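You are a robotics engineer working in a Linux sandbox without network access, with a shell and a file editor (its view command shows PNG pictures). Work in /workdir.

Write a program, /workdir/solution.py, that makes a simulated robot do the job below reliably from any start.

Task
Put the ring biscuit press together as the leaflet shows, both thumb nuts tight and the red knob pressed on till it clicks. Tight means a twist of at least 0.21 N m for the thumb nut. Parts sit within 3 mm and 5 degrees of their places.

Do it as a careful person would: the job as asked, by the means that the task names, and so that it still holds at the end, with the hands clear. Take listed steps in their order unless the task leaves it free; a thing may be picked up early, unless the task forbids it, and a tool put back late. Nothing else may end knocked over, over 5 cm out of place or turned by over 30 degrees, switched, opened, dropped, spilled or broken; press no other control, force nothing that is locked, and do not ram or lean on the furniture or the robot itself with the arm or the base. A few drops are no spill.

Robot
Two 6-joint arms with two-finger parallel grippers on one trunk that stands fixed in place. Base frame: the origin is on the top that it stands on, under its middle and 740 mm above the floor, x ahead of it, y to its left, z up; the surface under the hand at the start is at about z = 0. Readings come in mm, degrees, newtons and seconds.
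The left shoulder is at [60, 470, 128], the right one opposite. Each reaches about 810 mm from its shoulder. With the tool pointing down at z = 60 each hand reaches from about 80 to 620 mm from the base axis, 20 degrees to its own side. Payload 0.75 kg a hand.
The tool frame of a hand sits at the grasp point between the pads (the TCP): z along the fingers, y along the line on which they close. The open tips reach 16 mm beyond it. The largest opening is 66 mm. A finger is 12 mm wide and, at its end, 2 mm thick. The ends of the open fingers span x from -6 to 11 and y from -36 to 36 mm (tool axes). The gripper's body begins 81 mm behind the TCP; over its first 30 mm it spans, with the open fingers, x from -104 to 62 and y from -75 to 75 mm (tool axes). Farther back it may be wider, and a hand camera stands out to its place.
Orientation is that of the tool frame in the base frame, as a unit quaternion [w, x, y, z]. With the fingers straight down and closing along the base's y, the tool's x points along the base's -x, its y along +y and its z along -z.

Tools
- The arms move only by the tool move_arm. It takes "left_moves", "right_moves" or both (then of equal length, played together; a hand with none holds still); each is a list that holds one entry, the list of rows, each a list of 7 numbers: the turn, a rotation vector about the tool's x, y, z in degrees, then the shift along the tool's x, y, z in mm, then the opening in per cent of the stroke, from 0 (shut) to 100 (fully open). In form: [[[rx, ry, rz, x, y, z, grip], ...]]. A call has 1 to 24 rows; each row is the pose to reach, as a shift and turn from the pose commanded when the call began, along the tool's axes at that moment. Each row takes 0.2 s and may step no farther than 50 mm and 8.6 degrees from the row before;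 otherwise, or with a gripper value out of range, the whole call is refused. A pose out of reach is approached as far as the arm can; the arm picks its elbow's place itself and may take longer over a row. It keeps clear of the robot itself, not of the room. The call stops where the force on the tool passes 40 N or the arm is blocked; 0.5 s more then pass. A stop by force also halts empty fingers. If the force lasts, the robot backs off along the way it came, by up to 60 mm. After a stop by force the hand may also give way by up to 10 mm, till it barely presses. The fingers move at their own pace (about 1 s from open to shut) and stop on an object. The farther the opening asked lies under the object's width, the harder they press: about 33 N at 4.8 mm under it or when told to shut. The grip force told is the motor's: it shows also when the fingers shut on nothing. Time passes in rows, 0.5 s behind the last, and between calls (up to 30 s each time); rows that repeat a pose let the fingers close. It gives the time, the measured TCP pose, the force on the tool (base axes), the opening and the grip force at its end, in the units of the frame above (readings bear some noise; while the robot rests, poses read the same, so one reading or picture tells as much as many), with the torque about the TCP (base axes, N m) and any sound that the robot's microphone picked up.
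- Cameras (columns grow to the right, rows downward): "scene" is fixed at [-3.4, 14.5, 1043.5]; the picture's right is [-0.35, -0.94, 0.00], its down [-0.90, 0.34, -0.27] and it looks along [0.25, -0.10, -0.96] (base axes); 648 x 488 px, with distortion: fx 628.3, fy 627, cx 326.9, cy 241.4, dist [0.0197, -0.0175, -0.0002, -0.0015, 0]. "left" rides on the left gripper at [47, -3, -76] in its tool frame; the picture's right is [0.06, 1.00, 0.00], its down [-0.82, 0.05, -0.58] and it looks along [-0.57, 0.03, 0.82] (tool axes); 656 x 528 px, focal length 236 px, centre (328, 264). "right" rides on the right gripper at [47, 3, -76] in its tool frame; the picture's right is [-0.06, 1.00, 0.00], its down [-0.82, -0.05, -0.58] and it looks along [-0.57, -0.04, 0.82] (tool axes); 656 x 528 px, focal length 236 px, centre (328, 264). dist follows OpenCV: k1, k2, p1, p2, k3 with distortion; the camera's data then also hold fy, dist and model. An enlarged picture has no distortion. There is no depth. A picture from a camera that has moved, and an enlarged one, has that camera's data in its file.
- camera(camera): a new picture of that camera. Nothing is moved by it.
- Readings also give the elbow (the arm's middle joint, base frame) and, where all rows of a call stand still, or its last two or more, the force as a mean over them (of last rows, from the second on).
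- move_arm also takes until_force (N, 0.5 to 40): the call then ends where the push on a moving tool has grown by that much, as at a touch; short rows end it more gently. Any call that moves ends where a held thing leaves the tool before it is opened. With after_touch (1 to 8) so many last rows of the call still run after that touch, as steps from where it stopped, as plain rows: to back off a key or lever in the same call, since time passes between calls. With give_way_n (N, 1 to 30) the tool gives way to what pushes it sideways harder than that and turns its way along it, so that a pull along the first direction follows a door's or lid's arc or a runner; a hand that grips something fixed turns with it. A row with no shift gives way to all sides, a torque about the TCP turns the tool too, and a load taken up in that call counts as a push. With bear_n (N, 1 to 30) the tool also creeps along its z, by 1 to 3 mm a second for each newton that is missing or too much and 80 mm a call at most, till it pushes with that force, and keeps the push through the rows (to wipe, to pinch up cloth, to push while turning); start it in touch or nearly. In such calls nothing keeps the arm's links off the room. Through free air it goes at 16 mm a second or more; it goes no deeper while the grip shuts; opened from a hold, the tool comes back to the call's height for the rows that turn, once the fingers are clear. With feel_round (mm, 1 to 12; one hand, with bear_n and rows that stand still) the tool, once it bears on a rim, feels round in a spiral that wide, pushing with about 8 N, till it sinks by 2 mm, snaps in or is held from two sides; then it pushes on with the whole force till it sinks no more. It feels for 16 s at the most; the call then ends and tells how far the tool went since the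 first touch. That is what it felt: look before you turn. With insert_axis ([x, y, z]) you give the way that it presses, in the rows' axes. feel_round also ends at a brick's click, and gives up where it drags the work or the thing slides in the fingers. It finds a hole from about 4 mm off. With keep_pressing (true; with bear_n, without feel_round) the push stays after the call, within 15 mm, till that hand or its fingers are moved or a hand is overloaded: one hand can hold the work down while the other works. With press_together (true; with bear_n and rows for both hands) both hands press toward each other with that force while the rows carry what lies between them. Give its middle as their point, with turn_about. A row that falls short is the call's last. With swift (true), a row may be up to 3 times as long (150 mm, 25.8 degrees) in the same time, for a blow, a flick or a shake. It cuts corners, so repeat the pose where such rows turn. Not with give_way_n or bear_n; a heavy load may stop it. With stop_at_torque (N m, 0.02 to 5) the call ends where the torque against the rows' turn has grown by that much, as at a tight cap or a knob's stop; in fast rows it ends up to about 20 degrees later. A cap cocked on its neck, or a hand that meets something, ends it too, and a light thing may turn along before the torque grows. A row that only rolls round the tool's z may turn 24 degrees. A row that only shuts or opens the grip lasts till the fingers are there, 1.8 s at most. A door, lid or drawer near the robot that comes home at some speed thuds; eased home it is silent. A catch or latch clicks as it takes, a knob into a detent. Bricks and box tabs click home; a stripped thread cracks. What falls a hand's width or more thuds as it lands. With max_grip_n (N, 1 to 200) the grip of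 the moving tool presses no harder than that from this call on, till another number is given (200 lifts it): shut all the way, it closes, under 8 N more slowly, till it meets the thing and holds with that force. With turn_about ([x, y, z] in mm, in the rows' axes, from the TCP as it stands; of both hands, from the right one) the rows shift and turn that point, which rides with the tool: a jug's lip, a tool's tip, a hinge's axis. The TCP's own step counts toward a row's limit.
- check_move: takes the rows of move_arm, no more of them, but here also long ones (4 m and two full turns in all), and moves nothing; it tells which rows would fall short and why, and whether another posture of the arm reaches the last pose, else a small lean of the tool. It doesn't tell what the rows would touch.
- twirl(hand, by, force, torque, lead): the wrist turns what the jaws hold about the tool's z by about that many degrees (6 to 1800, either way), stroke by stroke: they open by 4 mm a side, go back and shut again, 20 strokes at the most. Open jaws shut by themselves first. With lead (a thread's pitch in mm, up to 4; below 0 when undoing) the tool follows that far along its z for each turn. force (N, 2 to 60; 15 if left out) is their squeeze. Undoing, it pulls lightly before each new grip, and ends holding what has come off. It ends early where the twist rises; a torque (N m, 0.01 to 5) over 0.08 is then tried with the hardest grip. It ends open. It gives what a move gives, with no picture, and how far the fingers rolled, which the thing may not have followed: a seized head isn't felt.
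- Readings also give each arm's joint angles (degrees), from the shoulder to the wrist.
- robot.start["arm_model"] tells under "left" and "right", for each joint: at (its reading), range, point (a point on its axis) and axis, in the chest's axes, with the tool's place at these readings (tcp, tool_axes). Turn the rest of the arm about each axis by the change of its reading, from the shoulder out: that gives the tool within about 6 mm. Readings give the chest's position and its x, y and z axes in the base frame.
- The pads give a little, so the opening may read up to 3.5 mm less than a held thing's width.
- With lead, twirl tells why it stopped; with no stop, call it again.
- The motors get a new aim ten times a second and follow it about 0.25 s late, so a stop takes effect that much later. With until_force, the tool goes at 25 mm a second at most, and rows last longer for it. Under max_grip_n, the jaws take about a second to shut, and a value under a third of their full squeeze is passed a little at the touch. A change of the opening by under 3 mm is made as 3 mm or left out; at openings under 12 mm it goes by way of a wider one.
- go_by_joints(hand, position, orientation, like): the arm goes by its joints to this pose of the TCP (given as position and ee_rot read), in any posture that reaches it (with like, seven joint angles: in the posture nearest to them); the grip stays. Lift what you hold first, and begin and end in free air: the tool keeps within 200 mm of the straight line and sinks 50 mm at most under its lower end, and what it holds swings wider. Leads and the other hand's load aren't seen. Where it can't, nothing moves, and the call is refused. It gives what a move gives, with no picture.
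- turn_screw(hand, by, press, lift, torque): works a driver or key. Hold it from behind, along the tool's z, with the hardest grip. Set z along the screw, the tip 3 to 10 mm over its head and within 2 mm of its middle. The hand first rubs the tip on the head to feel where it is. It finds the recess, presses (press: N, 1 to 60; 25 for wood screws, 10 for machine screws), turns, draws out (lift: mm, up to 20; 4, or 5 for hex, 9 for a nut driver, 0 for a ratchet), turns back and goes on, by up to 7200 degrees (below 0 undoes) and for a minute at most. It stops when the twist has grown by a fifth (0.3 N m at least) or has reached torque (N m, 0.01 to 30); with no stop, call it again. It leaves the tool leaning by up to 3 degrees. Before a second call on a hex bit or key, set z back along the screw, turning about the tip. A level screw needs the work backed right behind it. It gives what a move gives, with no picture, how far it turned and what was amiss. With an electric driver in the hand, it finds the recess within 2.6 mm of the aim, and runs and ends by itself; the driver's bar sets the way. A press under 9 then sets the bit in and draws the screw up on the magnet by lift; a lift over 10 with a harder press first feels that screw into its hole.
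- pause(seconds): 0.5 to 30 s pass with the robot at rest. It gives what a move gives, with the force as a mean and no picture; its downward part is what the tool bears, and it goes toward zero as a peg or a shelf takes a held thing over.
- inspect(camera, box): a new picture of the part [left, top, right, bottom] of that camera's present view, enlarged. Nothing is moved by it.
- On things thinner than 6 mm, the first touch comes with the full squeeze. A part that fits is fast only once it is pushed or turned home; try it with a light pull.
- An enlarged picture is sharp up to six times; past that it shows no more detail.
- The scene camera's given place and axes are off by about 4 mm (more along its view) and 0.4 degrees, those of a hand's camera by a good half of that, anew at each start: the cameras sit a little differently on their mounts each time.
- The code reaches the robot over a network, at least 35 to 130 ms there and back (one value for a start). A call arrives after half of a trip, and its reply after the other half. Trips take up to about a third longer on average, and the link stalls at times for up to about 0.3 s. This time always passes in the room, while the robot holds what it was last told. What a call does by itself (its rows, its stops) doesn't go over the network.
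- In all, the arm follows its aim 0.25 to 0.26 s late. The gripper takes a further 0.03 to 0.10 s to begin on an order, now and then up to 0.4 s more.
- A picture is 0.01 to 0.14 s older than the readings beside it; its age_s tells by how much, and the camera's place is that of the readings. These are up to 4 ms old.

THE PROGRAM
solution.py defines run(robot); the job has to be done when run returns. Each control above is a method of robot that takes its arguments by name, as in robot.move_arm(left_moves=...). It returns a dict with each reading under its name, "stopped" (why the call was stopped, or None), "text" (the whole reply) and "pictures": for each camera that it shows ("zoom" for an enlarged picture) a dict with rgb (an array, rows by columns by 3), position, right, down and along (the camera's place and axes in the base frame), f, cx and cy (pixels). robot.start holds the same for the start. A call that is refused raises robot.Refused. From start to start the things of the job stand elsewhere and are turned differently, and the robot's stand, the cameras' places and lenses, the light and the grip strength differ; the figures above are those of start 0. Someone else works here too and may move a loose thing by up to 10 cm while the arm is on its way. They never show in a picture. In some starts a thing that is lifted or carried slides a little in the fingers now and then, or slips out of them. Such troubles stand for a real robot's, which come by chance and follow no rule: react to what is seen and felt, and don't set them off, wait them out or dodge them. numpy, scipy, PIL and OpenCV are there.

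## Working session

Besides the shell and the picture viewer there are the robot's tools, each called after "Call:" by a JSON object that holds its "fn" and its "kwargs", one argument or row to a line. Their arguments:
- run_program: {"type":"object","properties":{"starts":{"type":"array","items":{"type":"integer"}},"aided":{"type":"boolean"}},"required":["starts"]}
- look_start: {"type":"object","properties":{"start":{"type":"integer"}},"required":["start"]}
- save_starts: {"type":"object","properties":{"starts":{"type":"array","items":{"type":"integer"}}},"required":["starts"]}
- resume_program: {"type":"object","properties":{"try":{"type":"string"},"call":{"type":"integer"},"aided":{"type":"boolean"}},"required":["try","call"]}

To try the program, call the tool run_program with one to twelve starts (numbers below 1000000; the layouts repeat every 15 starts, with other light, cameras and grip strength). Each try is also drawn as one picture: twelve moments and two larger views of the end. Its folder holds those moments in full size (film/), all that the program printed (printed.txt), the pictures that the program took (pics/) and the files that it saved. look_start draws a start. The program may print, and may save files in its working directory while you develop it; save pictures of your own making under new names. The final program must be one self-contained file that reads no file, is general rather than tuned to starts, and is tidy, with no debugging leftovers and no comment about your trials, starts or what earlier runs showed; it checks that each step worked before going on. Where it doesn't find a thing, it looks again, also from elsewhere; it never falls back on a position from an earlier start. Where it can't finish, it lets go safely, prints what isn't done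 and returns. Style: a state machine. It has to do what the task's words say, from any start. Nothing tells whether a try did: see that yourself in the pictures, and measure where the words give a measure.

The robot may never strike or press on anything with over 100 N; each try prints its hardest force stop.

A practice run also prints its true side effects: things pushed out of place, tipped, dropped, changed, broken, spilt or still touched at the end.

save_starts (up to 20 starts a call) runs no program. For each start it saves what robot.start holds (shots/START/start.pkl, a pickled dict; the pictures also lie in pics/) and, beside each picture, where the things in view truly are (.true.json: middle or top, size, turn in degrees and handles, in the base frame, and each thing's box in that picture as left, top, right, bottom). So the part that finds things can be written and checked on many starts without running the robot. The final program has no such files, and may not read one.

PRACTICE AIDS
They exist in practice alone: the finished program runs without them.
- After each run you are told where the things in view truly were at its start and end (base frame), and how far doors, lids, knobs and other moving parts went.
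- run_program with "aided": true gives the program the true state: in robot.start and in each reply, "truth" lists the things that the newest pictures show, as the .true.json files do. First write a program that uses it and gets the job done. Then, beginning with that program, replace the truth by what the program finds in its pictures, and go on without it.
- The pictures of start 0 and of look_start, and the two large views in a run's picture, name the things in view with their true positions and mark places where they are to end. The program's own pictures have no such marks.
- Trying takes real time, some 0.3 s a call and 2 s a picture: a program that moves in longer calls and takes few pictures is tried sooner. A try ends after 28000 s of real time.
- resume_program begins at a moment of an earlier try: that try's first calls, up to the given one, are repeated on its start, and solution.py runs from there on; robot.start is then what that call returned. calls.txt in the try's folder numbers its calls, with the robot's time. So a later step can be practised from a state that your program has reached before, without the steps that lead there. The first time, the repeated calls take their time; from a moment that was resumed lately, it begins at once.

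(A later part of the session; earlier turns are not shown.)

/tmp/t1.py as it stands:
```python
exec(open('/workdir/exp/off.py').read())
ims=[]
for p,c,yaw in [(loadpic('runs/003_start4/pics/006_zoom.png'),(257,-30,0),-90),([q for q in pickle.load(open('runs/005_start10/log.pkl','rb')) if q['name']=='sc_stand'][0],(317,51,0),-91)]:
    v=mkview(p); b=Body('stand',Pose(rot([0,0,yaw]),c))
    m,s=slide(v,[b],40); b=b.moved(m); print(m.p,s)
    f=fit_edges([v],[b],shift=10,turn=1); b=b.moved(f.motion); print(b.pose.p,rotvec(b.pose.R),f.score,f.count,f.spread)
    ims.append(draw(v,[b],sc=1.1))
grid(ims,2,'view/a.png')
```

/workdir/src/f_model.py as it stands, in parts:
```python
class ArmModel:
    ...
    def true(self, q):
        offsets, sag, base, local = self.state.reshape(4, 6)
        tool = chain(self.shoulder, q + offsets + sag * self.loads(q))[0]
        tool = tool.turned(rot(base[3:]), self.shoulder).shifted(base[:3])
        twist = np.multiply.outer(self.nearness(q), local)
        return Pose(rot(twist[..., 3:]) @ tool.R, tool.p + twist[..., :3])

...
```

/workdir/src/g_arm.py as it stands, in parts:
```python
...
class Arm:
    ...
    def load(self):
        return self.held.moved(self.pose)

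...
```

```bash
cd /workdir; cat src/g_arm.py src/h_plan.py
```

```text
# ---------------------------------------------------------------- driving an arm

class Trouble(Exception):
    """A step did not go as planned."""


def quaternion_matrix(q):
    return Rotation.from_quat([q[1], q[2], q[3], q[0]]).as_matrix()


def camera_pose(picture):
    u, _, v = np.linalg.svd(np.array([picture['right'], picture['down'], picture['along']]).T)
    return Pose(u @ v, picture['position'])


class Arm:
    """One arm, moved by where the hand truly is. Each joint rests off its command by a sag and, against the way
    that it came, by its friction; both are learnt from the readings and added to the commands."""
    PLAY = np.array([0.12, 0.72, 0.5, 0.15, 0.3, 0.1])

    def __init__(self, rig, side, start):
        self.rig, self.side, self.shoulder = rig, side, SHOULDERS[side]
        self.model = ArmModel(self.shoulder)
        self.note(start)
        self.sent, self.opening, self.held = self.read, OPEN, None
        self.mount = self.told_mount = self.read.inv() @ camera_pose(start['pictures'][side])
        self.pictures = 1
        self.lag = np.stack([np.zeros(6), self.PLAY], 1)
        self.lag_doubt = np.array([np.diag([0.4 ** 2, (0.3 * play) ** 2]) for play in self.PLAY])

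    def note(self, reply):
        side = self.side
        self.read = Pose(quaternion_matrix(reply[side + '_ee_rot']), reply[side + '_position'])
        self.q, self.width = joints_for(self.shoulder, self.read), reply[side + '_grip_width']
        self.force, self.torque = np.array(reply[side + '_force']), np.array(reply[side + '_ft_torque'])

    def note_camera(self, camera):
        """The arm creeps at rest, so its newest reading is the place of its camera."""
        self.pictures += 1
        self.told_mount = self.told_mount.toward(self.read.inv() @ camera, 1 / self.pictures)
        self.q = joints_for(self.shoulder, camera @ self.told_mount.inv())

    @property
    def pose(self):
        return self.model.true(self.q)

    @property
    def load(self):
        return self.held.moved(self.pose)

    def send(self, commands, openings=None, **options):
        """Play commanded poses; tells why they stopped, if they did."""
        openings = np.broadcast_to(self.opening if openings is None else openings, len(commands))
        for first in range(0, len(commands), 24):
            part = commands[first:first + 24]
            steps, grips = self.sent.inv() @ part, np.clip(openings[first:first + 24] / OPEN * 100, 0, 100)
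            rows = np.column_stack([rotvec(steps.R), steps.p, grips]).tolist()
            reply = self.rig.call('move_arm', **{self.side + '_moves': [rows]}, **options)
            self.sent, self.opening = part[-1], openings[first + len(part) - 1]
            if reply['stopped']:
                self.sent = self.read
                return reply['stopped']
        return None

    def commands(self, q):
        """The commands that take the joints through the readings q, and the ways that they go at the end."""
        padded = np.vstack([self.q, self.q, q, q[-1]])
        ways = np.clip((padded[3:] - padded[:-3]) / 0.1, -1, 1)
        return chain(self.shoulder, q + self.lag[:, 0] + self.lag[:, 1] * ways)[0], ways[-1]

    def follow(self, rows, free=True, hold=1, opening=None, **options):
        """Go through true poses, one to a row. Only a move in free air teaches the joints' lag."""
        q, before = self.model.joints(rows), self.q
        commands, ways = self.commands(q)
        stopped = self.send(Pose.join([commands] + [commands[-1]] * hold), opening, **options)
        if free and not stopped:
            self.learn_lag(ways, norm(self.q - before))
        return stopped

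    def learn_lag(self, ways, travel):
        behind = joints_for(self.shoulder, self.sent) - self.q
        self.lag_doubt[:, 0, 0] += 0.1 ** 2 + min(0.01 * travel, 0.3) ** 2
        for j in np.flatnonzero(np.abs(ways) > 0.9):
            slope = np.array([1, ways[j]])
            gain = self.lag_doubt[j] @ slope / (slope @ self.lag_doubt[j] @ slope + 0.1 ** 2)
            self.lag[j] += gain * np.clip(behind[j] - slope @ self.lag[j], -1, 1)
            self.lag_doubt[j] -= np.outer(gain, slope @ self.lag_doubt[j])

    def travel(self, path, pace=32.0, **options):
        """Follow a finely stepped path at up to pace mm to the row, easing in and out."""
        shifts, turns = path[:-1].gap(path[1:])
        joints = np.abs(np.diff(joints_for(self.shoulder, path), axis=0)).max(1)
        effort = np.cumsum([0, *np.maximum.reduce([shifts / pace, turns / 6, joints / 8])])
        count = int(effort[-1]) + 1
        speeds = np.ones(count) if count < 4 else np.array([0.5, *np.ones(count - 1), 0.6, 0.25])
        places = np.interp(np.cumsum(speeds) / speeds.sum() * effort[-1], effort, np.arange(len(path)))
        rows = [path[i].toward(path[i + 1], place - i) for place in places for i in [min(int(place), len(path) - 2)]]
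        return self.follow(Pose.join(rows), **options)

    def line(self, pose, pace=12.0, **options):
        return self.travel(straight(self.pose, pose), pace, **options)

    def settle(self, pose, within=1.0, tries=3):
        for _ in range(tries):
            if norm(self.pose(PAD) - pose(PAD)) < within:
                break
            self.line(pose)

    def grip(self, opening, **options):
        """Open or shut the fingers with the joints at ease."""
        return self.send(self.commands(self.q[None])[0], opening, **options)


def straight(start, end):
    shift, turn = start.gap(end)
    return start.toward(end, np.linspace(0, 1, int(max(shift / 8, turn / 2)) + 2))


# ---------------------------------------------------------------- what is in the way

ROOM_SIDE = 568.0


def arm_balls(shoulder, tools, width, held=None):
    """Centres (for each pose), radii and wanted margins of the balls that fill an arm and what it holds."""
    hand = np.vstack([finger_balls(width), palm_balls(width)] + ([] if held is None else [filling(held)]))
    joints = chain(shoulder, joints_for(shoulder, tools))[1]
    shares = np.linspace(0.25, 1, 6)[:, None]
    links = [joints[:, i, None] + (joints[:, i + 1, None] - joints[:, i, None]) * shares for i in (1, 2)]
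    radii = np.concatenate([hand[:, 3], [42] * 5 + [52] + [38] * 6])
    margins = np.concatenate([np.interp(hand[:, 2], [-70, 10], [8, 1.0]), [12] * 12])
    return np.concatenate([tools(hand[:, :3])] + links, 1), radii, margins


def filling(body):
    """Balls that roughly fill a body."""
    balls = []
    for solid in body.shape.solids:
        half = np.array([*np.broadcast_to(solid.size, 2), (solid.high - solid.low) / 2])
        radius = max(half.min(), 4.0)
        steps = [np.linspace(-h, h, int(2 * h / radius / 1.5) + 1 + (h > 0)) for h in np.maximum(half - radius, 0)]
        grid = np.stack(np.meshgrid(*steps), -1).reshape(-1, 3)
        if solid.round:
            grid[:, :2] *= np.minimum(1, max(half[0] - radius, 0) / (norm(grid[:, :2]) + 1e-6))[:, None]
        centres = body.pose(grid + [*solid.centre, solid.low + half[2]])
        balls.append(np.column_stack([centres, np.full(len(grid), radius)]))
    return np.vstack(balls)


class World:
    """The stand, the parts in place on it, the loose parts and the other things on the table."""

    def __init__(self):
        post = Shape().turned([(0, 0), (48, 0), (48, 50), (34, 50), (34, 125), (0, 125)])
        boom = Shape().turned([(0, 0), (28, 0), (28, 550), (0, 550)])
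        foot = Shape().turned([(0, 0), (105, 0), (105, 25), (70, 25), (70, 70), (0, 70)])
        self.robot = [Body('post', Pose(), post), Body('boom', Pose(about(Y, -20), 100 * Z), boom),
                      *[Body('foot', Pose(p=flat(p)), foot) for p in SHOULDERS.values()]]
        self.stand, self.placed, self.loose, self.others = None, {}, [], []

    @property
    def press(self):
        return [self.stand, *self.placed.values()] if self.stand else []

    @property
    def bodies(self):
        return self.press + self.loose + self.others

    def distances(self, centres, skip=(), balls=None):
        """How far each point is from the table, the walls, the things and, if given, a set of balls."""
        found = np.minimum(centres[..., 2], ROOM_SIDE - np.abs(centres[..., 1]))
        for body in self.bodies + self.robot:
            near = norm(centres - body.middle) < body.radius + 80
            if near.any() and not any(body is other for other in skip):
                found[near] = np.minimum(found[near], body.distance(centres[near]))
        return found if balls is None else np.minimum(found, ball_distances(centres, balls))

    def slack(self, arm, tools, width, skip=(), balls=None, held=None):
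        """For each pose the least clearance of the arm, as a share of the margin that is wanted."""
        centres, radii, margins = arm_balls(arm.shoulder, tools, width, held)
        return ((self.distances(centres, skip, balls) - radii) / margins).min(1)

    def support(self, point):
        boards = [body for body in self.others if body.kind == 'board']
        return 8.0 if any(board.distance(flat(point) + 4 * Z) < 0 for board in boards) else 0.0

    def free_spots(self, skip=()):
        """Bare places on the table, with the room that each has."""
        spots = np.array([(x, y, 4.0) for x in range(110, 470, 20) for y in range(-380, 381, 20)])
        room = np.min([body.distance(spots) for body in self.bodies + self.robot
                       if not any(body is other for other in skip)], 0)
        return flat(spots), room


def ball_distances(points, balls):
    centres, radii = balls
    squares = np.sum(points ** 2, -1)[..., None] - 2 * points @ centres.T + np.sum(centres ** 2, -1)
    return (np.sqrt(np.maximum(squares, 0)) - radii).min(-1)


def space_of(arm, tools=None):
    """The balls of an arm where it is, or at poses that it is to take, grown for safety."""
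    centres, radii, _ = arm_balls(arm.shoulder, Pose.join([arm.pose if tools is None else tools]), OPEN)
    wanted = np.flatnonzero((radii > 8) | (np.arange(len(radii)) < 8))
    return centres[:, wanted].reshape(-1, 3), np.tile(radii[wanted] + 10, len(centres))


def posture_cost(arm, tools):
    """How awkward each pose is for the arm; infinite where it is out of reach."""
    q = joints_for(arm.shoulder, tools) - arm.model.state[:6]
    cost = (np.maximum(55 - q[..., 2], 0) / 20) ** 2 + (np.maximum(q[..., 2] - 145, 0) / 25) ** 2
    cost += (np.maximum(35 - q[..., 4], 0) / 20) ** 2 + (np.maximum(q[..., 4] - 105, 0) / 15) ** 2
    cost += (q[..., 3] / 110) ** 2 + (q[..., 5] / 150) ** 4
    return np.where(np.all((q > JOINT_LOW) & (q < JOINT_HIGH), -1), cost, np.inf)


def crowding(slack):
    return np.where(slack > 0.3, 1.5 * np.maximum(2 - slack, 0) ** 2, np.inf)


def cheapest(costs, extra, limit=np.inf, tries=40):
    """The index and total of the least cost, where extra(index) adds a part that is slow to work out."""
    best, least = None, limit
    for index in np.argsort(costs)[:tries]:
        if costs[index] >= least:
            break
        total = costs[index] + extra(index)
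        if total < least:
            best, least = index, total
    return best, (np.inf if best is None else least)


# ---------------------------------------------------------------- routes

def by_joints(arm, start, end):
    first, last = joints_for(arm.shoulder, start), joints_for(arm.shoulder, end)
    shares = np.linspace(0, 1, int(np.abs(last - first).max() / 1.5) + 2)
    return chain(arm.shoulder, first + np.outer(shares, last - first))[0]


def route(world, arm, goal, skip=(), margin=14.0):
    """A clear path to a pose: straight out of the start, by the joints, and straight into the goal."""
    start, other = arm.pose, space_of(arm.rig.other(arm))
    width = max(arm.width, arm.opening)

    def survey(tools):
        centres, radii, _ = arm_balls(arm.shoulder, tools, width, arm.held)
        return centres, world.distances(centres, skip, other) - radii

    end_centres, end_room = survey(Pose.join([start, goal]))

    def clear(path):
        q = joints_for(arm.shoulder, path)
        low, high = np.minimum(JOINT_LOW, q[[0, -1]].min(0)) - 4, np.maximum(JOINT_HIGH, q[[0, -1]].max(0)) + 4
        if np.any((q < low) | (q > high)) or np.abs(np.diff(q, axis=0)).max() > 20:
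            return False
        centres, room = survey(path[::2])
        wanted = (end_room[:, None] - 1.5 + 0.12 * norm(centres - end_centres[:, None])).min(0)
        return np.all(room >= np.minimum(wanted, margin))

    def exits(pose):
        back = unit(flat(-pose.axis) + 1e-3 * flat(arm.shoulder - pose.p))
        shifts = [0 * Z, 40 * Z, 90 * Z, 160 * Z, -60 * pose.axis, -130 * pose.axis, 70 * back, 130 * back + 30 * Z]
        ends = [pose.shifted(shift) for shift in shifts]
        return [end for end in ends if np.isfinite(posture_cost(arm, end)) and clear(straight(pose, end))] or [pose]

    def length(*poses):
        return sum(norm(a.p - b.p) for a, b in zip(poses, poses[1:]))

    pairs = sorted(((a, b) for a in exits(start) for b in exits(goal)), key=lambda pair: length(start, *pair, goal))
    random = np.random.default_rng(0)
    trials = [[a, b] for a, b in pairs]
    for k in range(240):
        a, b = pairs[random.integers(len(pairs))]
        middle = (joints_for(arm.shoulder, a) + joints_for(arm.shoulder, b)) / 2
        middle += [0, -12, 0, 0, 0, 0] + random.normal(size=6) * np.array([8, 8, 10, 15, 15, 20]) * (1 + k / 100)
        trials.append([a, chain(arm.shoulder, np.clip(middle, JOINT_LOW, JOINT_HIGH))[0], b])
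    for stops in trials:
        legs = [by_joints(arm, a, b) for a, b in zip(stops, stops[1:])]
        if all(clear(leg) for leg in legs):
            return Pose.join([straight(start, stops[0]), *legs, straight(stops[-1], goal)])
    raise Trouble('no clear way for the %s arm' % arm.side)


# ---------------------------------------------------------------- grips

APPROACH, HOVER = 50.0, 9.0
TURNS = np.arange(0, 360, 15.0)


def holds_of(name):
    """Ways to hold a part: the tool's pose in the part's frame, its lean from the part's axis, and a cost."""
    kind = KINDS[name]
    leans = np.arange(-45, 46, 7.5) if kind.plate else np.arange(-172.5, 180, 7.5)
    for rank, place in enumerate(kind.holds):
        for lean in leans:
            R = tool_rotation(0, lean)
            if kind.plate:
                point = [place, 0, 1.6 + (finger_balls(0)[:8, :3] - PAD).dot(-R[2]).max() + 1.5]
                cost = (place / 14) ** 2 + (lean / 40) ** 2
            else:
                point, cost = [0, 0, place], 0.4 * rank + ((abs(lean) - 33) / 45) ** 2
            yield Pose(R, point - R @ PAD), lean, cost


def spun(body):
    """The poses in which a part looks the same as it does now."""
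    kind, pose = KINDS[body.kind], body.pose
    if not kind.plate:
        pose = Pose(about(Z, heading(pose.axis)) @ about(Y, angle(pose.axis, Z)), pose.p)
    poses = [pose]
    if kind.reversible:
        poses.append(pose @ Pose().turned(about(Y, 180), body.centre))
    return Pose.join([each @ Pose(about(Z, TURNS[::12] if kind.plate else TURNS)) for each in poses])


class Goal:
    """Poses, with their costs, in which a part may be let go, and how far above them it comes in."""

    def __init__(self, poses, costs, rise, lean=(-180, 180), fall=0.0):
        self.poses, self.costs, self.lean, self.fall = poses, np.broadcast_to(costs, len(poses)), lean, fall
        self.heights = np.linspace(0, rise, int(rise / (5 if fall else 20)) + 2)


class Grip:
    """A plan: the tool's pose at the pick, the part's pose in the tool, and where the part goes."""

    def __init__(self, arm, pick, in_hand, target, fall, cost):
        self.arm, self.pick, self.in_hand, self.target, self.fall, self.cost = arm, pick, in_hand, target, fall, cost


def gape(name, spare):
    return min(KINDS[name].width + spare, OPEN)


def way_in(tools, goal):
    """How far back along the fingers the hand comes in from outside the posts."""
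    under = np.maximum(POST_TOP - tools.p[..., 2] - goal.heights[-1], 0)
    return np.minimum(under, 45 / (norm(flat(tools.axis)) + 0.01))


def put_costs(arm, goal, hold):
    tools = goal.poses @ hold
    tops = tools.shifted(Z * goal.heights[-1])
    passed = Pose.join([tools, tops, tops.shifted(-way_in(tools, goal)[:, None] * tools.axis)])
    return goal.costs + posture_cost(arm, passed).reshape(3, -1).mean(0)


def put_crowding(world, arm, part, goal, target, hold):
    """The cost of what is near the hand as it brings a part, lets go and leaves; and how far the part has to fall."""
    width, tool = gape(part.kind, 8), target @ hold
    costs = crowding(world.slack(arm, tool.shifted(np.outer(goal.heights, Z)), width, [part]))
    totals = np.maximum.accumulate(costs[::-1])[::-1] + goal.heights / 10
    totals[goal.heights > goal.fall] = np.inf
    lowest = np.argmin(totals)
    if not goal.fall and np.isfinite(totals[lowest]):
        backs = tool.shifted(np.outer(np.linspace(15, max(way_in(tool, goal), 45), 5), -tool.axis))
        leaving = world.slack(arm, backs, width, [part])
        coming = world.slack(arm, backs.shifted(Z * goal.heights[-1]), width, [part], held=part.at(hold.inv()))
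        totals[lowest] += crowding(np.minimum(leaving, coming)).max() / 2
    return totals[lowest], goal.heights[lowest]


def plan_grip(world, arms, part, goal, shunned=()):
    """The best way for one of the arms to take a part and bring it to a goal, or None."""
    kind, poses, options = KINDS[part.kind], spun(part), []
    bare, palm, fingers = part.at(Pose()), palm_balls(kind.width), finger_balls(kind.width + 3)
    arms = [arm for arm in arms if norm(part.middle - arm.shoulder) < 760]
    for hold, lean, cost in holds_of(part.kind):
        if not goal.lean[0] <= lean <= goal.lean[1] or np.min(bare.distance(hold(palm[:, :3])) - palm[:, 3]) < 5 \
                or np.min(bare.distance(hold(fingers[:, :3])) - fingers[:, 3]) < 0:
            continue
        picks = poses @ hold
        for arm in arms:
            passed = Pose.join([picks.shifted(shift) for shift in (0 * Z, -APPROACH * picks.axis, APPROACH * Z)])
            pick_costs = posture_cost(arm, passed).reshape(3, -1).mean(0) + 3 * picks.R[:, 2, 1] ** 2
            pick_costs += max(-np.sign(arm.shoulder[1]) * part.middle[1], 0) / 40
            pick_costs[picks.axis[:, 2] > -0.2] = np.inf
            for failed in shunned:
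                pick_costs += 3 * (picks.gap(failed)[1] < 25)
            if np.isfinite(pick_costs.min()):
                puts = put_costs(arm, goal, hold)
                options.append((cost + pick_costs.min() + puts.min(), cost, arm, hold, pick_costs, puts))
    best = None
    for floor, cost, arm, hold, pick_costs, puts in sorted(options, key=lambda option: option[0]):
        limit = best.cost if best else np.inf
        if floor >= limit:
            break

        def near_pick(i):
            tool = poses[i] @ hold
            shifts = np.vstack([np.outer([0, 15, 30, APPROACH], -tool.axis), np.outer([20, APPROACH], Z)])
            return crowding(world.slack(arm, tool.shifted(shifts), gape(part.kind, 20), [part])).max()

        def near_put(j):
            return put_crowding(world, arm, part, goal, goal.poses[j], hold)

        i, picking = cheapest(pick_costs, near_pick, limit - cost - puts.min())
        if i is None:
            continue
        j, putting = cheapest(puts, lambda j: near_put(j)[0], limit - cost - picking)
        if j is not None:
            best = Grip(arm, poses[i] @ hold, hold.inv(), goal.poses[j], near_put(j)[1], cost + picking + putting)
    return best


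def plan_look(world, arm, point, distance, cost_of, balls=None, skip=()):
    """A pose from which the hand's camera sees a point beside the fingers; cost_of rates the lines of sight."""
    sight = about(Y, -13) @ Z
    turns, tilts, spans = [part.ravel() for part in np.meshgrid(TURNS, np.arange(-15, 76, 10.0), [1, 1.25])]
    R = tool_rotation(turns, tilts)
    tools = Pose(R, point - apply(R, arm.mount.p + np.outer(spans * distance, sight)))
    costs = posture_cost(arm, tools) + cost_of(R @ sight) + 2 * (spans - 1) + norm(tools.p - arm.pose.p) / 600

    def near(i):
        return crowding(world.slack(arm, tools[i:i + 1], OPEN, skip, balls) / 2.5)[0] \
            + 20 * (world.distances(tools[i](PAD[None]), skip)[0] < 35)

    index, _ = cheapest(costs, near, tries=200)
    if index is None:
        raise Trouble('no place to look from')
    return tools[index]
```

```bash
cd /workdir; cat src/i_rig.py src/x_job.py src/y_dev.py src/z_run.py exp/aided.py exp/trace.py
```

```text
# ---------------------------------------------------------------- the robot and its cameras

class Balls:
    """Hides what lies behind a set of balls."""

    def __init__(self, centres, radii):
        self.centres, self.radii = centres, radii

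    def blocks(self, points, eye):
        rays, offsets = points - eye, self.centres - eye
        along = unit(rays) @ offsets.T
        aside = np.sum(offsets ** 2, 1) - along ** 2
        return np.any((aside < self.radii ** 2) & (along > 0) & (along < norm(rays)[:, None]), 1)


def plain_view(picture, camera):
    return View(picture['rgb'], camera, picture['f'], (picture['cx'] - 0.5, picture['cy'] - 0.5))


class Rig:
    """Both arms and the three cameras."""

    def __init__(self, robot):
        self.robot, self.firsts = robot, robot.start['pictures']
        self.arms = [Arm(self, side, robot.start) for side in SHOULDERS]
        self.scene_camera, self.text = camera_pose(self.firsts['scene']), ''
        for arm in self.arms:
            self.find_mount(arm)

    def other(self, arm):
        return self.arms[arm is self.arms[0]]

    def call(self, name, **arguments):
        try:
            reply = getattr(self.robot, name)(**arguments)
        except self.robot.Refused as refusal:
            raise Trouble('%s was refused: %s' % (name, refusal))
        if name != 'inspect':
            self.text = reply['text']
            for arm in self.arms:
                arm.note(reply)
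        return reply

    def find_mount(self, arm):
        """Correct the place of a hand's camera by where it sees the fingers."""
        view = plain_view(self.firsts[arm.side], arm.told_mount)
        fingers = [Body('finger', Pose(), finger(side, arm.width)) for side in (1, -1)]
        fit = refine([view], fingers, (), within(1.5, 0.3), PAD, spreads=(6, 4, 2.5, 1.5, 1, 1))
        if fit.score > 0.4:
            arm.mount = fit.motion.inv() @ arm.told_mount

    def camera(self, arm):
        return arm.pose @ arm.mount if arm else self.scene_camera

    def screens(self, viewer):
        """The parts of the arms that may hide something from a camera."""
        found = []
        for arm in self.arms:
            own = arm is viewer
            found += [Body('finger', arm.pose, finger(side, arm.width, 1.0 if own else 2.5)) for side in (1, -1)]
            if not own:
                centres, radii, _ = arm_balls(arm.shoulder, Pose.join([arm.pose]), arm.width)
                first = len(finger_balls(0))
                found.append(Balls(centres[0, first:], radii[first:] + 5))
        return found

    def snap(self, arm, points=None, margin=0.0):
        """A picture from a hand's camera, or from the scene's for no arm, enlarged so that it just shows points."""
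        name = arm.side if arm else 'scene'
        whole = plain_view(self.firsts[name], self.camera(arm))
        size = np.array(whole.valid.shape[::-1], float)
        low, high = np.zeros(2), size
        if points is not None:
            around = (np.reshape(points, (-1, 1, 3)) + margin * np.vstack([np.eye(3), -np.eye(3)])).reshape(-1, 3)
            pixels = np.clip(whole.project(around), 0, size)
            low, high = pixels.min(0), pixels.max(0)
        span = size * np.clip(((high - low) / size).max(), 1 / 6, 1)
        corner = np.clip((low + high - span) / 2, 0, size - span)
        picture = self.call('inspect', camera=name, box=[*corner.tolist(), *(corner + span).tolist()])
        picture = picture['pictures']['zoom']
        if arm:
            arm.note_camera(camera_pose(picture))
        view = plain_view(picture, self.camera(arm))
        view.screens = self.screens(arm)
        return view


def corners(body):
    low, high = body.shape.low, body.shape.high
    return body.pose([(x, y, z) for x in (low[0], high[0]) for y in (low[1], high[1]) for z in (low[2], high[2])])


# ---------------------------------------------------------------- the job

RECEIVERS = {'cup': 'yoke', 'die': 'cup', 'barrel': 'cup', 'plunger': 'barrel', 'bridge': 'plunger',
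             'knob': 'plunger'}
SEEN = 0.35


class Job:
    """The state machine. Each state is a method that returns the next one."""

    def __init__(self, robot):
        self.rig, self.world = Rig(robot), World()
        self.step = self.part = self.grip = self.arm = self.target = None
        self.to_seat, self.shunned, self.troubles = False, [], 0

    def run(self):
        state = self.survey
        while state:
            try:
                state = state()
            except Trouble as trouble:
                print('Trouble: %s' % trouble)
                state = None

    # ------------------------------------------------------------ helpers

    def go(self, arm, pose, skip=(), pace=32.0):
        stopped = arm.travel(route(self.world, arm, pose, skip), pace)
        if stopped:
            raise Trouble('the %s arm stopped on its way: %s' % (arm.side, stopped))

    def seat(self, step):
        name, side = step
        return self.world.stand.pose @ Pose(p=(side * POST_X, 0, KINDS[name].seat))

    def anchor(self, arm, view, others=()):
        """Learn from the press in a picture where the hand's camera truly was."""
        press = self.world.press
        fit = locate([view], press, [*others, *self.world.loose], arm.model.expected(arm.q, press[0].middle))
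        if fit.score < SEEN or fit.count < 60:
            return False
        arm.model.learn(arm.q, fit)
        view.camera, view.screens = self.rig.camera(arm), self.rig.screens(arm)
        return True

    def watch_from(self, arm, worker, point, poses):
        """Bring the idle hand to where it sees a point from the side of the working hand, out of its way."""
        busy = space_of(worker, Pose.join([worker.pose, *poses]))
        ahead = unit(flat(poses[-1].axis) + 0.3 * flat(-poses[-1].R[:, 0]))

        def cost_of(sights):
            return 4 * (unit(flat(sights)) @ ahead) ** 2 + ((angle(sights, -Z) - 65) / 20) ** 2

        camera = self.rig.camera(arm)
        seen = camera.local(point)
        if cost_of(point - camera.p) > 1.5 or not -0.9 < seen[1] / seen[2] < -0.2 or abs(seen[0] / seen[2]) > 0.6 \
                or not 0 < seen[2] < 400 or self.world.slack(arm, Pose.join([arm.pose]), OPEN, balls=busy)[0] < 2:
            self.go(arm, plan_look(self.world, arm, point, 270, cost_of, busy))

    # ------------------------------------------------------------ states

    def choose(self):
        """Plan the next pick: the leaflet's next part, or first what lies in its way."""
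        world, arms = self.world, self.rig.arms
        self.step = next((step for step in LEAFLET_ORDER if step not in world.placed), None)
        if self.step is None:
            return None
        name, seat = self.step[0], self.seat(self.step)
        kind = KINDS[name]
        part = min((body for body in world.loose if body.kind == name), key=lambda body: norm(body.middle - seat.p))
        poses = seat @ Pose(about(Z, TURNS[::12] if kind.plate else TURNS))
        goal = Goal(poses, 0.0, kind.gates[0] + HOVER, kind.lean, 70.0 if name == 'yoke' else 0.0)
        self.grip = plan_grip(world, arms, part, goal, self.shunned)
        if not self.grip:
            raise Trouble('no way to take the %s' % name)
        self.part, self.arm, self.to_seat = part, self.grip.arm, True
        return self.reach

    def reach(self):
        """Bring the open hand before the part and look at it from there."""
        arm, grip, part = self.arm, self.grip, self.part
        put = grip.target @ grip.in_hand.inv()
        entry = put.shifted(Z * KINDS[part.kind].gates[0])
        before = grip.pick.shifted(-APPROACH * grip.pick.axis)
        self.watch_from(self.rig.other(arm), arm, (entry @ grip.in_hand).p, [before, put, entry])
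        arm.opening = gape(part.kind, 20)
        self.go(arm, before)
        view = self.rig.snap(arm, corners(part), 15)
        others = [body for body in self.world.bodies if body is not part]
        fit = locate([view], [part], others, within((7, 7, 3), 4))
        if fit.score < SEEN:
            raise Trouble('the %s is not where it was' % part.kind)
        part.pose, grip.pick = fit.motion @ part.pose, fit.motion @ grip.pick
        return self.grasp

    def grasp(self):
        arm, grip, part = self.arm, self.grip, self.part
        arm.settle(grip.pick.shifted(-25 * grip.pick.axis), tries=1)
        arm.line(grip.pick.shifted(-3 * grip.pick.axis), pace=9)
        arm.line(grip.pick)
        arm.grip(0)
        if not -4.5 < arm.width - KINDS[part.kind].width < 2:
            raise Trouble('the fingers did not close on the %s' % part.kind)
        in_hand = arm.pose.inv() @ grip.pick @ grip.in_hand
        arm.held = part.at(in_hand.shifted(-Y * (arm.pose.inv() @ grip.pick)(PAD)[1]))
        self.world.loose.remove(part)
        arm.line(arm.pose.shifted(Z * APPROACH))
        return self.check_hold

    def check_hold(self):
        """See how the part sits in the fingers before it is carried."""
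        arm = self.arm
        view = self.rig.snap(arm, corners(arm.load), 12)
        fit = locate([view], [arm.load], self.world.bodies, within(2, 5), arm.pose(PAD))
        if fit.score < SEEN:
            raise Trouble('the %s is not seen in the hand' % self.part.kind)
        arm.held = arm.load.moved(arm.pose.inv() @ fit.motion)
        return self.carry

    def tool_for(self, height, offset=0 * Z):
        """The tool's pose that holds the part at a height over its target."""
        return self.target.shifted(Z * height + offset) @ self.arm.held.pose.inv()

    def carry(self):
        self.target, self.gates, self.attempts = self.grip.target, list(KINDS[self.part.kind].gates), 0
        self.go(self.arm, self.tool_for(KINDS[self.part.kind].gates[0] + HOVER + 4))
        return self.align

    def align(self):
        """See from both hands how the part sits in the fingers and where its way in lies."""
        arm, watcher, world = self.arm, self.rig.other(self.arm), self.world
        name = self.part.kind
        mouth = self.target.p + Z * self.gates[0]
        tops = world.stand.pose([(-POST_X, 0, 170), (POST_X, 0, 170), (0, 0, 40)])
        views = [self.rig.snap(arm), self.rig.snap(watcher, np.vstack([corners(arm.load), tops, mouth]), 20)]
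        views = [view for hand, view in zip((arm, watcher), views) if self.anchor(hand, view, [arm.load])]
        load = arm.load
        fit = locate(views, [load], world.bodies, within(3, 4), arm.pose(PAD))
        if fit.score < SEEN:
            raise Trouble('the %s is not seen in the hand' % name)
        arm.held = load.moved(arm.pose.inv() @ fit.motion)
        receiver = world.placed.get((RECEIVERS.get(name), 0))
        if receiver:
            others = [body for body in world.bodies if body is not receiver] + [arm.load]
            found = refine(views, [receiver], others, within((0.7, 0.7, 0.3), 0.4), receiver.middle)
            receiver.pose = found.motion @ receiver.pose
        if not KINDS[name].plate:
            self.target = Pose(swing(arm.load.pose.axis, Z) @ arm.load.pose.R, self.target.p)
        return self.insert

    def height(self):
        return self.arm.load.pose.p[2] - self.target.p[2]

    def aside(self, offset):
        """How far the part is from the line along which it goes in."""
        points = [(-POST_X, 0, 0), (POST_X, 0, 0)] if KINDS[self.part.kind].plate else [(0, 0, 0)]
        return norm(flat(self.arm.load.pose(points) - self.target(points) - offset)).max()

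    def pass_gate(self, gate, offset):
        arm = self.arm
        for above in (5, 3.5, 2.5, 2, 1.5, 1.5):
            arm.line(self.tool_for(gate + above, offset))
            if above < 4 and self.aside(offset) < 0.4:
                break
        below = max(gate - 6, -2)
        arm.line(self.tool_for(below, offset), pace=4, free=False)
        for width in (1.2, 2.4)[:self.attempts]:
            if self.height() < max(below, 0) + 2.5:
                break
            circles = level(np.arange(22) * 45.0) * width * np.sin(np.linspace(0.3, np.pi, 22))[:, None] ** 0.5
            arm.follow(self.tool_for(below, offset).shifted(circles), free=False)
        return self.height() < max(below, 0) + 2.5

    def insert(self):
        arm, name = self.arm, self.part.kind
        receiver = self.world.placed.get((RECEIVERS.get(name), 0))
        while self.gates:
            first = receiver and len(self.gates) == len(KINDS[name].gates)
            offset = flat(receiver.pose(Z * receiver.shape.high[2]) - self.target.p) if first else 0 * Z
            if not self.pass_gate(self.gates[0], offset):
                self.attempts += 1
                if self.attempts > 3:
                    raise Trouble('the %s does not go in' % name)
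                arm.line(self.tool_for(self.gates[0] + 4, offset))
                return self.align
            self.gates.pop(0)
        if self.height() > self.grip.fall + 1:
            arm.line(self.tool_for(self.grip.fall - 1.5), pace=8, free=False)
        return self.release

    def release(self):
        arm = self.arm
        self.part = arm.load.at(self.target)
        arm.held = None
        arm.grip(gape(self.part.kind, 8))
        if self.grip.fall or KINDS[self.part.kind].plate:
            away = Z * (POST_TOP + 25 - arm.pose.p[2])
        else:
            away = -45 * arm.pose.axis
        arm.line(arm.pose.shifted(away), pace=15)
        return self.verify

    def verify(self):
        arm, world, part = self.arm, self.world, self.part
        view = self.rig.snap(arm)
        self.anchor(arm, view, [part])
        fit = locate([view], [part], world.bodies, within(1.5, 1.5))
        part.pose = fit.motion @ part.pose
        world.placed[self.step] = part
        return self.choose


# ---------------------------------------------------------------- DEV ONLY
import pickle, time, os, sys, traceback, functools, base64, zlib
np.set_printoptions(precision=2, suppress=True, linewidth=200)
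DEV = dict(n=0, calls=0, clock=0.0, t0=time.time(), truth=None, state='')
NAMES = {'press stand': 'stand', 'catch dish': 'dish', 'wide yoke': 'yoke', 'die cup': 'cup', 'ring die': 'die', 'dough barrel': 'barrel', 'plunger': 'plunger',
         'spacer sleeve': 'sleeve', 'narrow bridge': 'bridge', 'thumb nut': 'nut', 'palm knob': 'knob', 'draining board': 'board', 'peg board': 'board', 'press leaflet': 'leaflet'}
def log(*a):
    with open('log.txt', 'a') as f: print('[%d %.0fs %.0f]' % (DEV['calls'], DEV['clock'], time.time() - DEV['t0']), *a, file=f)
_call = Rig.call
def call(self, name, **kw):
    r = _call(self, name, **kw); DEV['calls'] += 1
    if 'clock' in r: DEV['clock'] = r['clock']
    if r.get('truth'): DEV['truth'] = r['truth']
    if name != 'inspect':
        with open('moves.txt', 'a') as f: print(DEV['calls'], DEV['state'], {k: v for k, v in kw.items() if 'moves' not in k}, [len(v[0]) for k, v in kw.items() if 'moves' in k], r['text'].replace('\n', ' | '), file=f)
        if r['stopped']: log('STOPPED', r['stopped'])
        for k in r:
            if 'sound' in k or 'heard' in k:
                if r[k]: log('SOUND', k, r[k])
    return r
Rig.call = call
_follow = Arm.follow
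def follow(self, rows, *a, **kw):
    s = _follow(self, rows, *a, **kw); T = rows[-1]
    log('   move', self.side[0], len(rows), 'to', T(PAD), 'err', self.pose(PAD) - T(PAD), rotvec(self.pose.R @ T.R.T), 'F', self.force, 'w %.1f' % self.width)
    return s
Arm.follow = follow
_snap = Rig.snap
def snap(self, arm, *a, **kw):
    DEV['truth'] = None
    v = _snap(self, arm, *a, **kw); DEV['n'] += 1; v.tag = DEV['n']; v.who = arm.side if arm else 'scene'
    T = DEV['truth']; T = T['things'] if isinstance(T, dict) else T or []
    for t in T: DEV.setdefault('known', {}).setdefault(NAMES.get(t['name']), []).append((DEV['calls'], t))
    return v
Rig.snap = snap
def overlay(view, bodies, others):
    im = (255 * (view.rgb[:, :, ::-1] / 255.) ** 0.75).astype(np.uint8).copy()
    for u in view.outline(bodies, others, step=7)[1]: cv2.circle(im, (int(u[0] * 16), int(u[1] * 16)), 14, (255, 0, 255), -1, cv2.LINE_AA, 4)
    return im
def bare(v):
    return dict(jpg=cv2.imencode('.png', v.rgb)[1], R=v.camera.R, p=v.camera.p, f=v.f, c=v.centre, screens=[(s.pose.R, s.pose.p, s.shape.hull.points) if isinstance(s, Body) else (s.centres, s.radii) for s in v.screens], tag=v.tag, who=v.who)
_locate = locate
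def locate(views, bodies, others=(), *a, **kw):
    f = _locate(views, bodies, others, *a, **kw)
    if not views or not hasattr(views[0], 'tag'): return f
    moved = [b.moved(f.motion) for b in bodies]; c = f.pivot if f.pivot is not None else bodies[0].middle
    name = 'f%03d_%s_%s' % (views[0].tag, DEV['state'], bodies[0].kind)
    log('  fit', name, [v.who for v in views], 'score %.2f n %d' % (f.score, f.count), 'shift', f.motion(c) - c, 'turn', rotvec(f.motion.R), 'sd', None if f.doubt is None else np.sqrt(np.diag(f.doubt)))
    T = [t for n, t in DEV.get('known', {}).get(bodies[0].kind, []) if n > DEV['calls'] - len(views) - 1]
    if T and bodies[0].kind != 'stand':
        t = min(T, key=lambda t: norm(t['centre'] - moved[0].middle)); log('      truth', t['centre'], 'tilt', t['tilt'], 'yaw', t['yaw'], 'mine-truth', moved[0].middle - t['centre'], 'tilt %.1f' % angle(moved[0].pose.axis, Z))
    cv2.imwrite(name + '.jpg', np.hstack([cv2.resize(overlay(v, moved, others), (656, 528)) if v.rgb.shape[0] != 528 else overlay(v, moved, others) for v in views]))
    pk = lambda B: [(b.kind, b.pose.R, b.pose.p) for b in B if b.kind in SHAPES]
    pickle.dump(dict(views=[bare(v) for v in views], bodies=pk(bodies), others=pk(others), a=a, kw=kw, motion=(f.motion.R, f.motion.p), score=f.score), open(name + '.pkl', 'wb'))
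    return f
_learn = ArmModel.learn
def learn(self, q, fit):
    T = fit.motion.inv() @ self.true(q)
    with open('model.pkl', 'ab') as f: pickle.dump((self.shoulder, q, T.R, T.p, fit.pivot, fit.doubt), f)
    _learn(self, q, fit)
ArmModel.learn = learn
def truth_body(t):
    k = NAMES[t['name']]; b = Body(k, Pose()); R = about(Z, t['yaw'] + (90 if k == 'leaflet' else 0))
    if k in ('stand', 'board', 'leaflet'): return b.at(Pose(R, [*t['centre'][:2], 0]))
    return b.at(Pose(R, np.array(t['centre']) - R @ b.centre))
class Saver(pickle.Pickler):
    def persistent_id(self, o):
        if o is DEV.get('robot'): return ('robot',)
        if isinstance(o, type) and o.__name__ in globals() and globals()[o.__name__] is o and o.__name__ != 'Rotation': return ('class', o.__name__)
        if isinstance(o, (Shape, Hull)):
            for k, s in SHAPES.items():
                if o is s: return ('shape', k)
class Loader(pickle.Unpickler):
    def persistent_load(self, i): return DEV['robot'] if i[0] == 'robot' else globals()[i[1]] if i[0] == 'class' else SHAPES[i[1]]
def traced(name):
    fn = getattr(Job, name)
    @functools.wraps(fn)
    def w(self, *a):
        DEV['state'] = name; log('STATE', name, self.step)
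        if name in CHECKPOINTS:
            with open('ck_%03d_%s.pkl' % (DEV['calls'], name), 'wb') as f: Saver(f).dump(self)
        r = fn(self, *a)
        if name == 'choose' and self.grip:
            g = self.grip; put = g.target @ g.in_hand.inv()
            log('  plan', self.part.kind, g.arm.side, 'cost %.1f fall %.0f' % (g.cost, g.fall), 'pad', g.in_hand.local(PAD), 'lean %.0f' % angle(g.in_hand.axis, -Z), 'pick q', joints_for(g.arm.shoulder, g.pick).round(), 'put q', joints_for(g.arm.shoulder, put).round(), 'at', g.target.p)
        if name in ('align', 'check_hold') and self.arm.held: log('  in hand: pad', self.arm.held.pose.local(PAD), 'axis', self.arm.held.pose.axis)
        if name in ('insert',): log('  height %.1f' % self.height())
        if name in ('verify',) and self.step in self.world.placed: log('  placed', self.world.stand.pose.local(self.part.pose.p), 'tilt %.1f' % angle(self.part.pose.axis, Z))
        return r
    setattr(Job, name, w)
CHECKPOINTS = ('choose', 'carry', 'screw', 'press')
def run(robot):
    Job(robot).run()
def survey(self):
    w, rig = self.world, self.rig
    T = rig.robot.start['truth']; T = T['things'] if isinstance(T, dict) else T
    for t in T:
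        if t['name'] not in NAMES: continue
        b = truth_body(t)
        if b.kind == 'stand': w.stand = b
        elif b.kind in KINDS: w.loose.append(b)
        else: w.others.append(b)
    log([(b.kind, b.middle) for b in w.bodies])
    for arm in rig.arms:
        s = np.sign(arm.shoulder[1]); log('mount', arm.mount.p - arm.told_mount.p)
        self.go(arm, Pose(tool_rotation(-s * 40, 15), [270, s * 270, 290]))
    for arm in rig.arms:
        self.go(arm, plan_look(w, arm, w.stand.middle, 300, lambda sights: ((angle(sights, -Z) - 50) / 20) ** 2, space_of(rig.other(arm))))
        self.anchor(arm, rig.snap(arm, corners(w.stand), 20))
    return self.choose
Job.survey = survey
import inspect as _i
for _n in STATES if 'STATES' in globals() else ('survey', 'choose', 'reach', 'grasp', 'check_hold', 'carry', 'align', 'insert', 'release', 'verify'): traced(_n)
def run(robot):
    DEV['robot'] = robot
    try:
        if 'RESUME' in globals():
            job = Loader(open(RESUME, 'rb')).load(); DEV['calls'] = int(os.path.basename(RESUME).split('_')[1])
            job.survey = getattr(job, globals().get('RESUME_AT') or os.path.basename(RESUME)[:-4].split('_', 2)[2])
        else: job = Job(robot)
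        job.run()
    except Exception:
        log(traceback.format_exc()); print(traceback.format_exc()[-600:])
    log('END cpu %.0f' % time.process_time())
```

```bash
cd /workdir; python - <<'E'
import json,glob
t=json.load(open(sorted(glob.glob('shots/7/pics/*scene*.true.json'))[0]))
T=t['things'] if isinstance(t,dict) else t
for x in T:
    if 'nut' in x['name'] or 'knob' in x['name'] or 'stand' in x['name']: print(x)
if isinstance(t,dict): print({k:v for k,v in t.items() if k!='things'})
E
tail -5 runs/012_start7/calls.txt | cut -c1-300; sed -n 312,320p runs/012_start7/calls.txt | cut -c1-200; cat sub.py; cat lg.sh; cat exp/t1.py; tail -3 runs/012_start7/moves.txt
```

```text
{'name': 'press stand', 'centre': [313.0, 26.0, 100.0], 'size': [190.0, 110.0, 200.0], 'yaw': -89.0, 'tilt': 0, 'foot_top_z': [0.0, 200.0], 'box': [233, 187, 331, 291]}
{'name': 'thumb nut', 'centre': [221.0, 177.0, 16.0], 'size': [28.0, 28.0, 16.0], 'yaw': 132.0, 'tilt': 0, 'foot_top_z': [8.0, 24.0], 'box': [246, 312, 260, 327]}
{'name': 'thumb nut', 'centre': [301.0, 173.0, 16.0], 'size': [28.0, 28.0, 16.0], 'yaw': -21.0, 'tilt': 0, 'foot_top_z': [8.0, 24.0], 'box': [224, 282, 238, 297]}
{'name': 'palm knob', 'centre': [325.0, -193.0, 24.0], 'size': [42.0, 42.0, 32.0], 'yaw': 64.0, 'tilt': 0, 'foot_top_z': [8.0, 40.0], 'box': [344, 170, 363, 189]}
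{'time_s': 0.0}
333 573.8 s move_arm
334 575.0 s move_arm
335 576.3 s move_arm
336 578.4 s move_arm
337 578.5 s inspect
312 536.1 s move_arm
313 537.2 s move_arm
314 538.3 s move_arm
315 539.6 s move_arm
316 541.2 s move_arm
317 541.4 s inspect
318 546.3 s move_arm
319 551.0 s move_arm
320 551.2 s inspect
def sub(f,a,b,n=1):
    f='/workdir/'+f; s=open(f).read(); assert a in s,(f,a); open(f,'w').write(s.replace(a,b) if n==0 else s.replace(a,b,n))
def between(f,a,b,new):
    f='/workdir/'+f; s=open(f).read(); i=s.index(a); j=s.index(b,i+1) if b else len(s); open(f,'w').write(s[:i]+new+s[j:])
#!/bin/bash
# compact log
grep -v -E '    move [lr]|STATE (reach|grasp|check_hold|carry|release|verify|choose|insert)' runs/$1*/log.txt | sed -E 's/ sd \[.*//; s/ +/ /g; s/\[ /[/g; s/ \]/]/g; s/^\[([0-9]+) [0-9]+s [0-9]+\]/\1/' | cut -c1-170
RESUME='/workdir/runs/012_start7/ck_028_choose.pkl'; RESUME_AT='test'
def tr(self,cam,box):
    r=self.rig.call('inspect',camera=cam,box=box); T=r['truth']; T=T['things'] if isinstance(T,dict) else T
    log([(t['name'],t['centre'],t['tilt'],t['yaw']) for t in T if t['name'] in('wide yoke','peg board')],self.rig.arms[0].force,self.rig.arms[0].torque,self.rig.arms[0].pose(PAD))
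def test(self):
    arm=self.rig.arms[0]; o=self.rig.arms[1]
    for a in self.rig.arms: a.note(self.rig.robot.start); a.sent=a.read
    arm.opening=66
    box=[228,140,428,300]
    tr(self,'left',box)
    arm.line(arm.pose.shifted(Z*1.5)); tr(self,'left',box)
    arm.grip(0); tr(self,'left',box)
    for h in (3,4,6,10,15,15):
        arm.line(arm.pose.shifted(Z*h)); tr(self,'left',box)
    r=self.rig.call('pause',seconds=3); log(r['left_force'])
Job.test=test
334 insert {} [3] clock: 575.0 | left_position: [185.0, 101.8, 361.2] | left_ee_rot: [0.38, 0.23, 0.89, -0.109] | left_force: [0.6, -1.7, 0.2] | left_ft_torque: [0.01, 0.01, -0.05] | left_grip_width: 35.4 | left_grasp_force: 0.0 | left_joint angles: [90.0, -10.9, 0.0, 88.4, -39.7, 77.8, 60.8] | left_elbow: [60.0, 467.9, 434.1] | right_position: [310.2, 25.0, 253.8] | right_ee_rot: [0.231, -0.492, 0.826, 0.146] | right_force: [3.7, 6.8, 4.7] | right_ft_torque: [-0.14, 0.07, -0.01] | right_grip_width: 40.1 | right_grasp_force: 33.1 | right_joint angles: [63.2, 18.4, 0.0, 65.9, -0.1, 64.0, 1.6] | right_elbow: [128.0, -335.1, 393.8] | right joints allow a turn about the tool's z of: [170.0, -170.0] | chest position: [-0.1, 0.0, 128.0] | chest axes: [[1.0, 0.0, 0.0], [0.0, 1.0, 0.0], [0.0, 0.0, 1.0]]
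335 release {} [1] clock: 576.3 | left_position: [185.0, 101.9, 361.3] | left_ee_rot: [0.379, 0.23, 0.889, -0.11] | left_force: [-0.6, -2.3, 0.8] | left_ft_torque: [0.01, 0.03, 0.02] | left_grip_width: 35.4 | left_grasp_force: 0.1 | left_joint angles: [90.0, -10.9, 0.0, 88.4, -39.7, 77.8, 60.8] | left_elbow: [60.0, 467.9, 434.1] | right_position: [310.0, 24.6, 253.8] | right_ee_rot: [0.23, -0.492, 0.827, 0.145] | right_force: [-0.9, -1.6, -1.8] | right_ft_torque: [0.11, -0.08, -0.01] | right_grip_width: 50.2 | right_grasp_force: 0.1 | right_joint angles: [63.2, 18.4, 0.0, 65.9, -0.1, 64.2, 1.6] | right_elbow: [128.0, -335.1, 393.8] | right joints allow a turn about the tool's z of: [170.0, -170.0] | chest position: [-0.1, 0.0, 128.0] | chest axes: [[1.0, 0.0, 0.0], [0.0, 1.0, 0.0], [0.0, 0.0, 1.0]]
336 release {} [7] clock: 578.4 | left_position: [185.0, 102.0, 361.5] | left_ee_rot: [0.379, 0.23, 0.889, -0.11] | left_force: [-0.1, -1.6, -0.1] | left_ft_torque: [0.04, 0.0, -0.01] | left_grip_width: 35.4 | left_grasp_force: 0.1 | left_joint angles: [90.0, -10.9, 0.0, 88.4, -39.7, 77.8, 60.8] | left_elbow: [60.0, 467.9, 434.1] | right_position: [299.4, 3.8, 294.8] | right_ee_rot: [0.231, -0.493, 0.827, 0.144] | right_force: [0.8, -0.2, -3.3] | right_ft_torque: [0.06, -0.06, -0.02] | right_grip_width: 50.2 | right_grasp_force: 0.0 | right_joint angles: [63.3, 14.4, 0.0, 63.8, -0.3, 70.2, 1.7] | right_elbow: [120.0, -352.1, 403.9] | right joints allow a turn about the tool's z of: [170.0, -170.0] | chest position: [-0.1, 0.0, 128.0] | chest axes: [[1.0, 0.0, 0.0], [0.0, 1.0, 0.0], [0.0, 0.0, 1.0]]
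```

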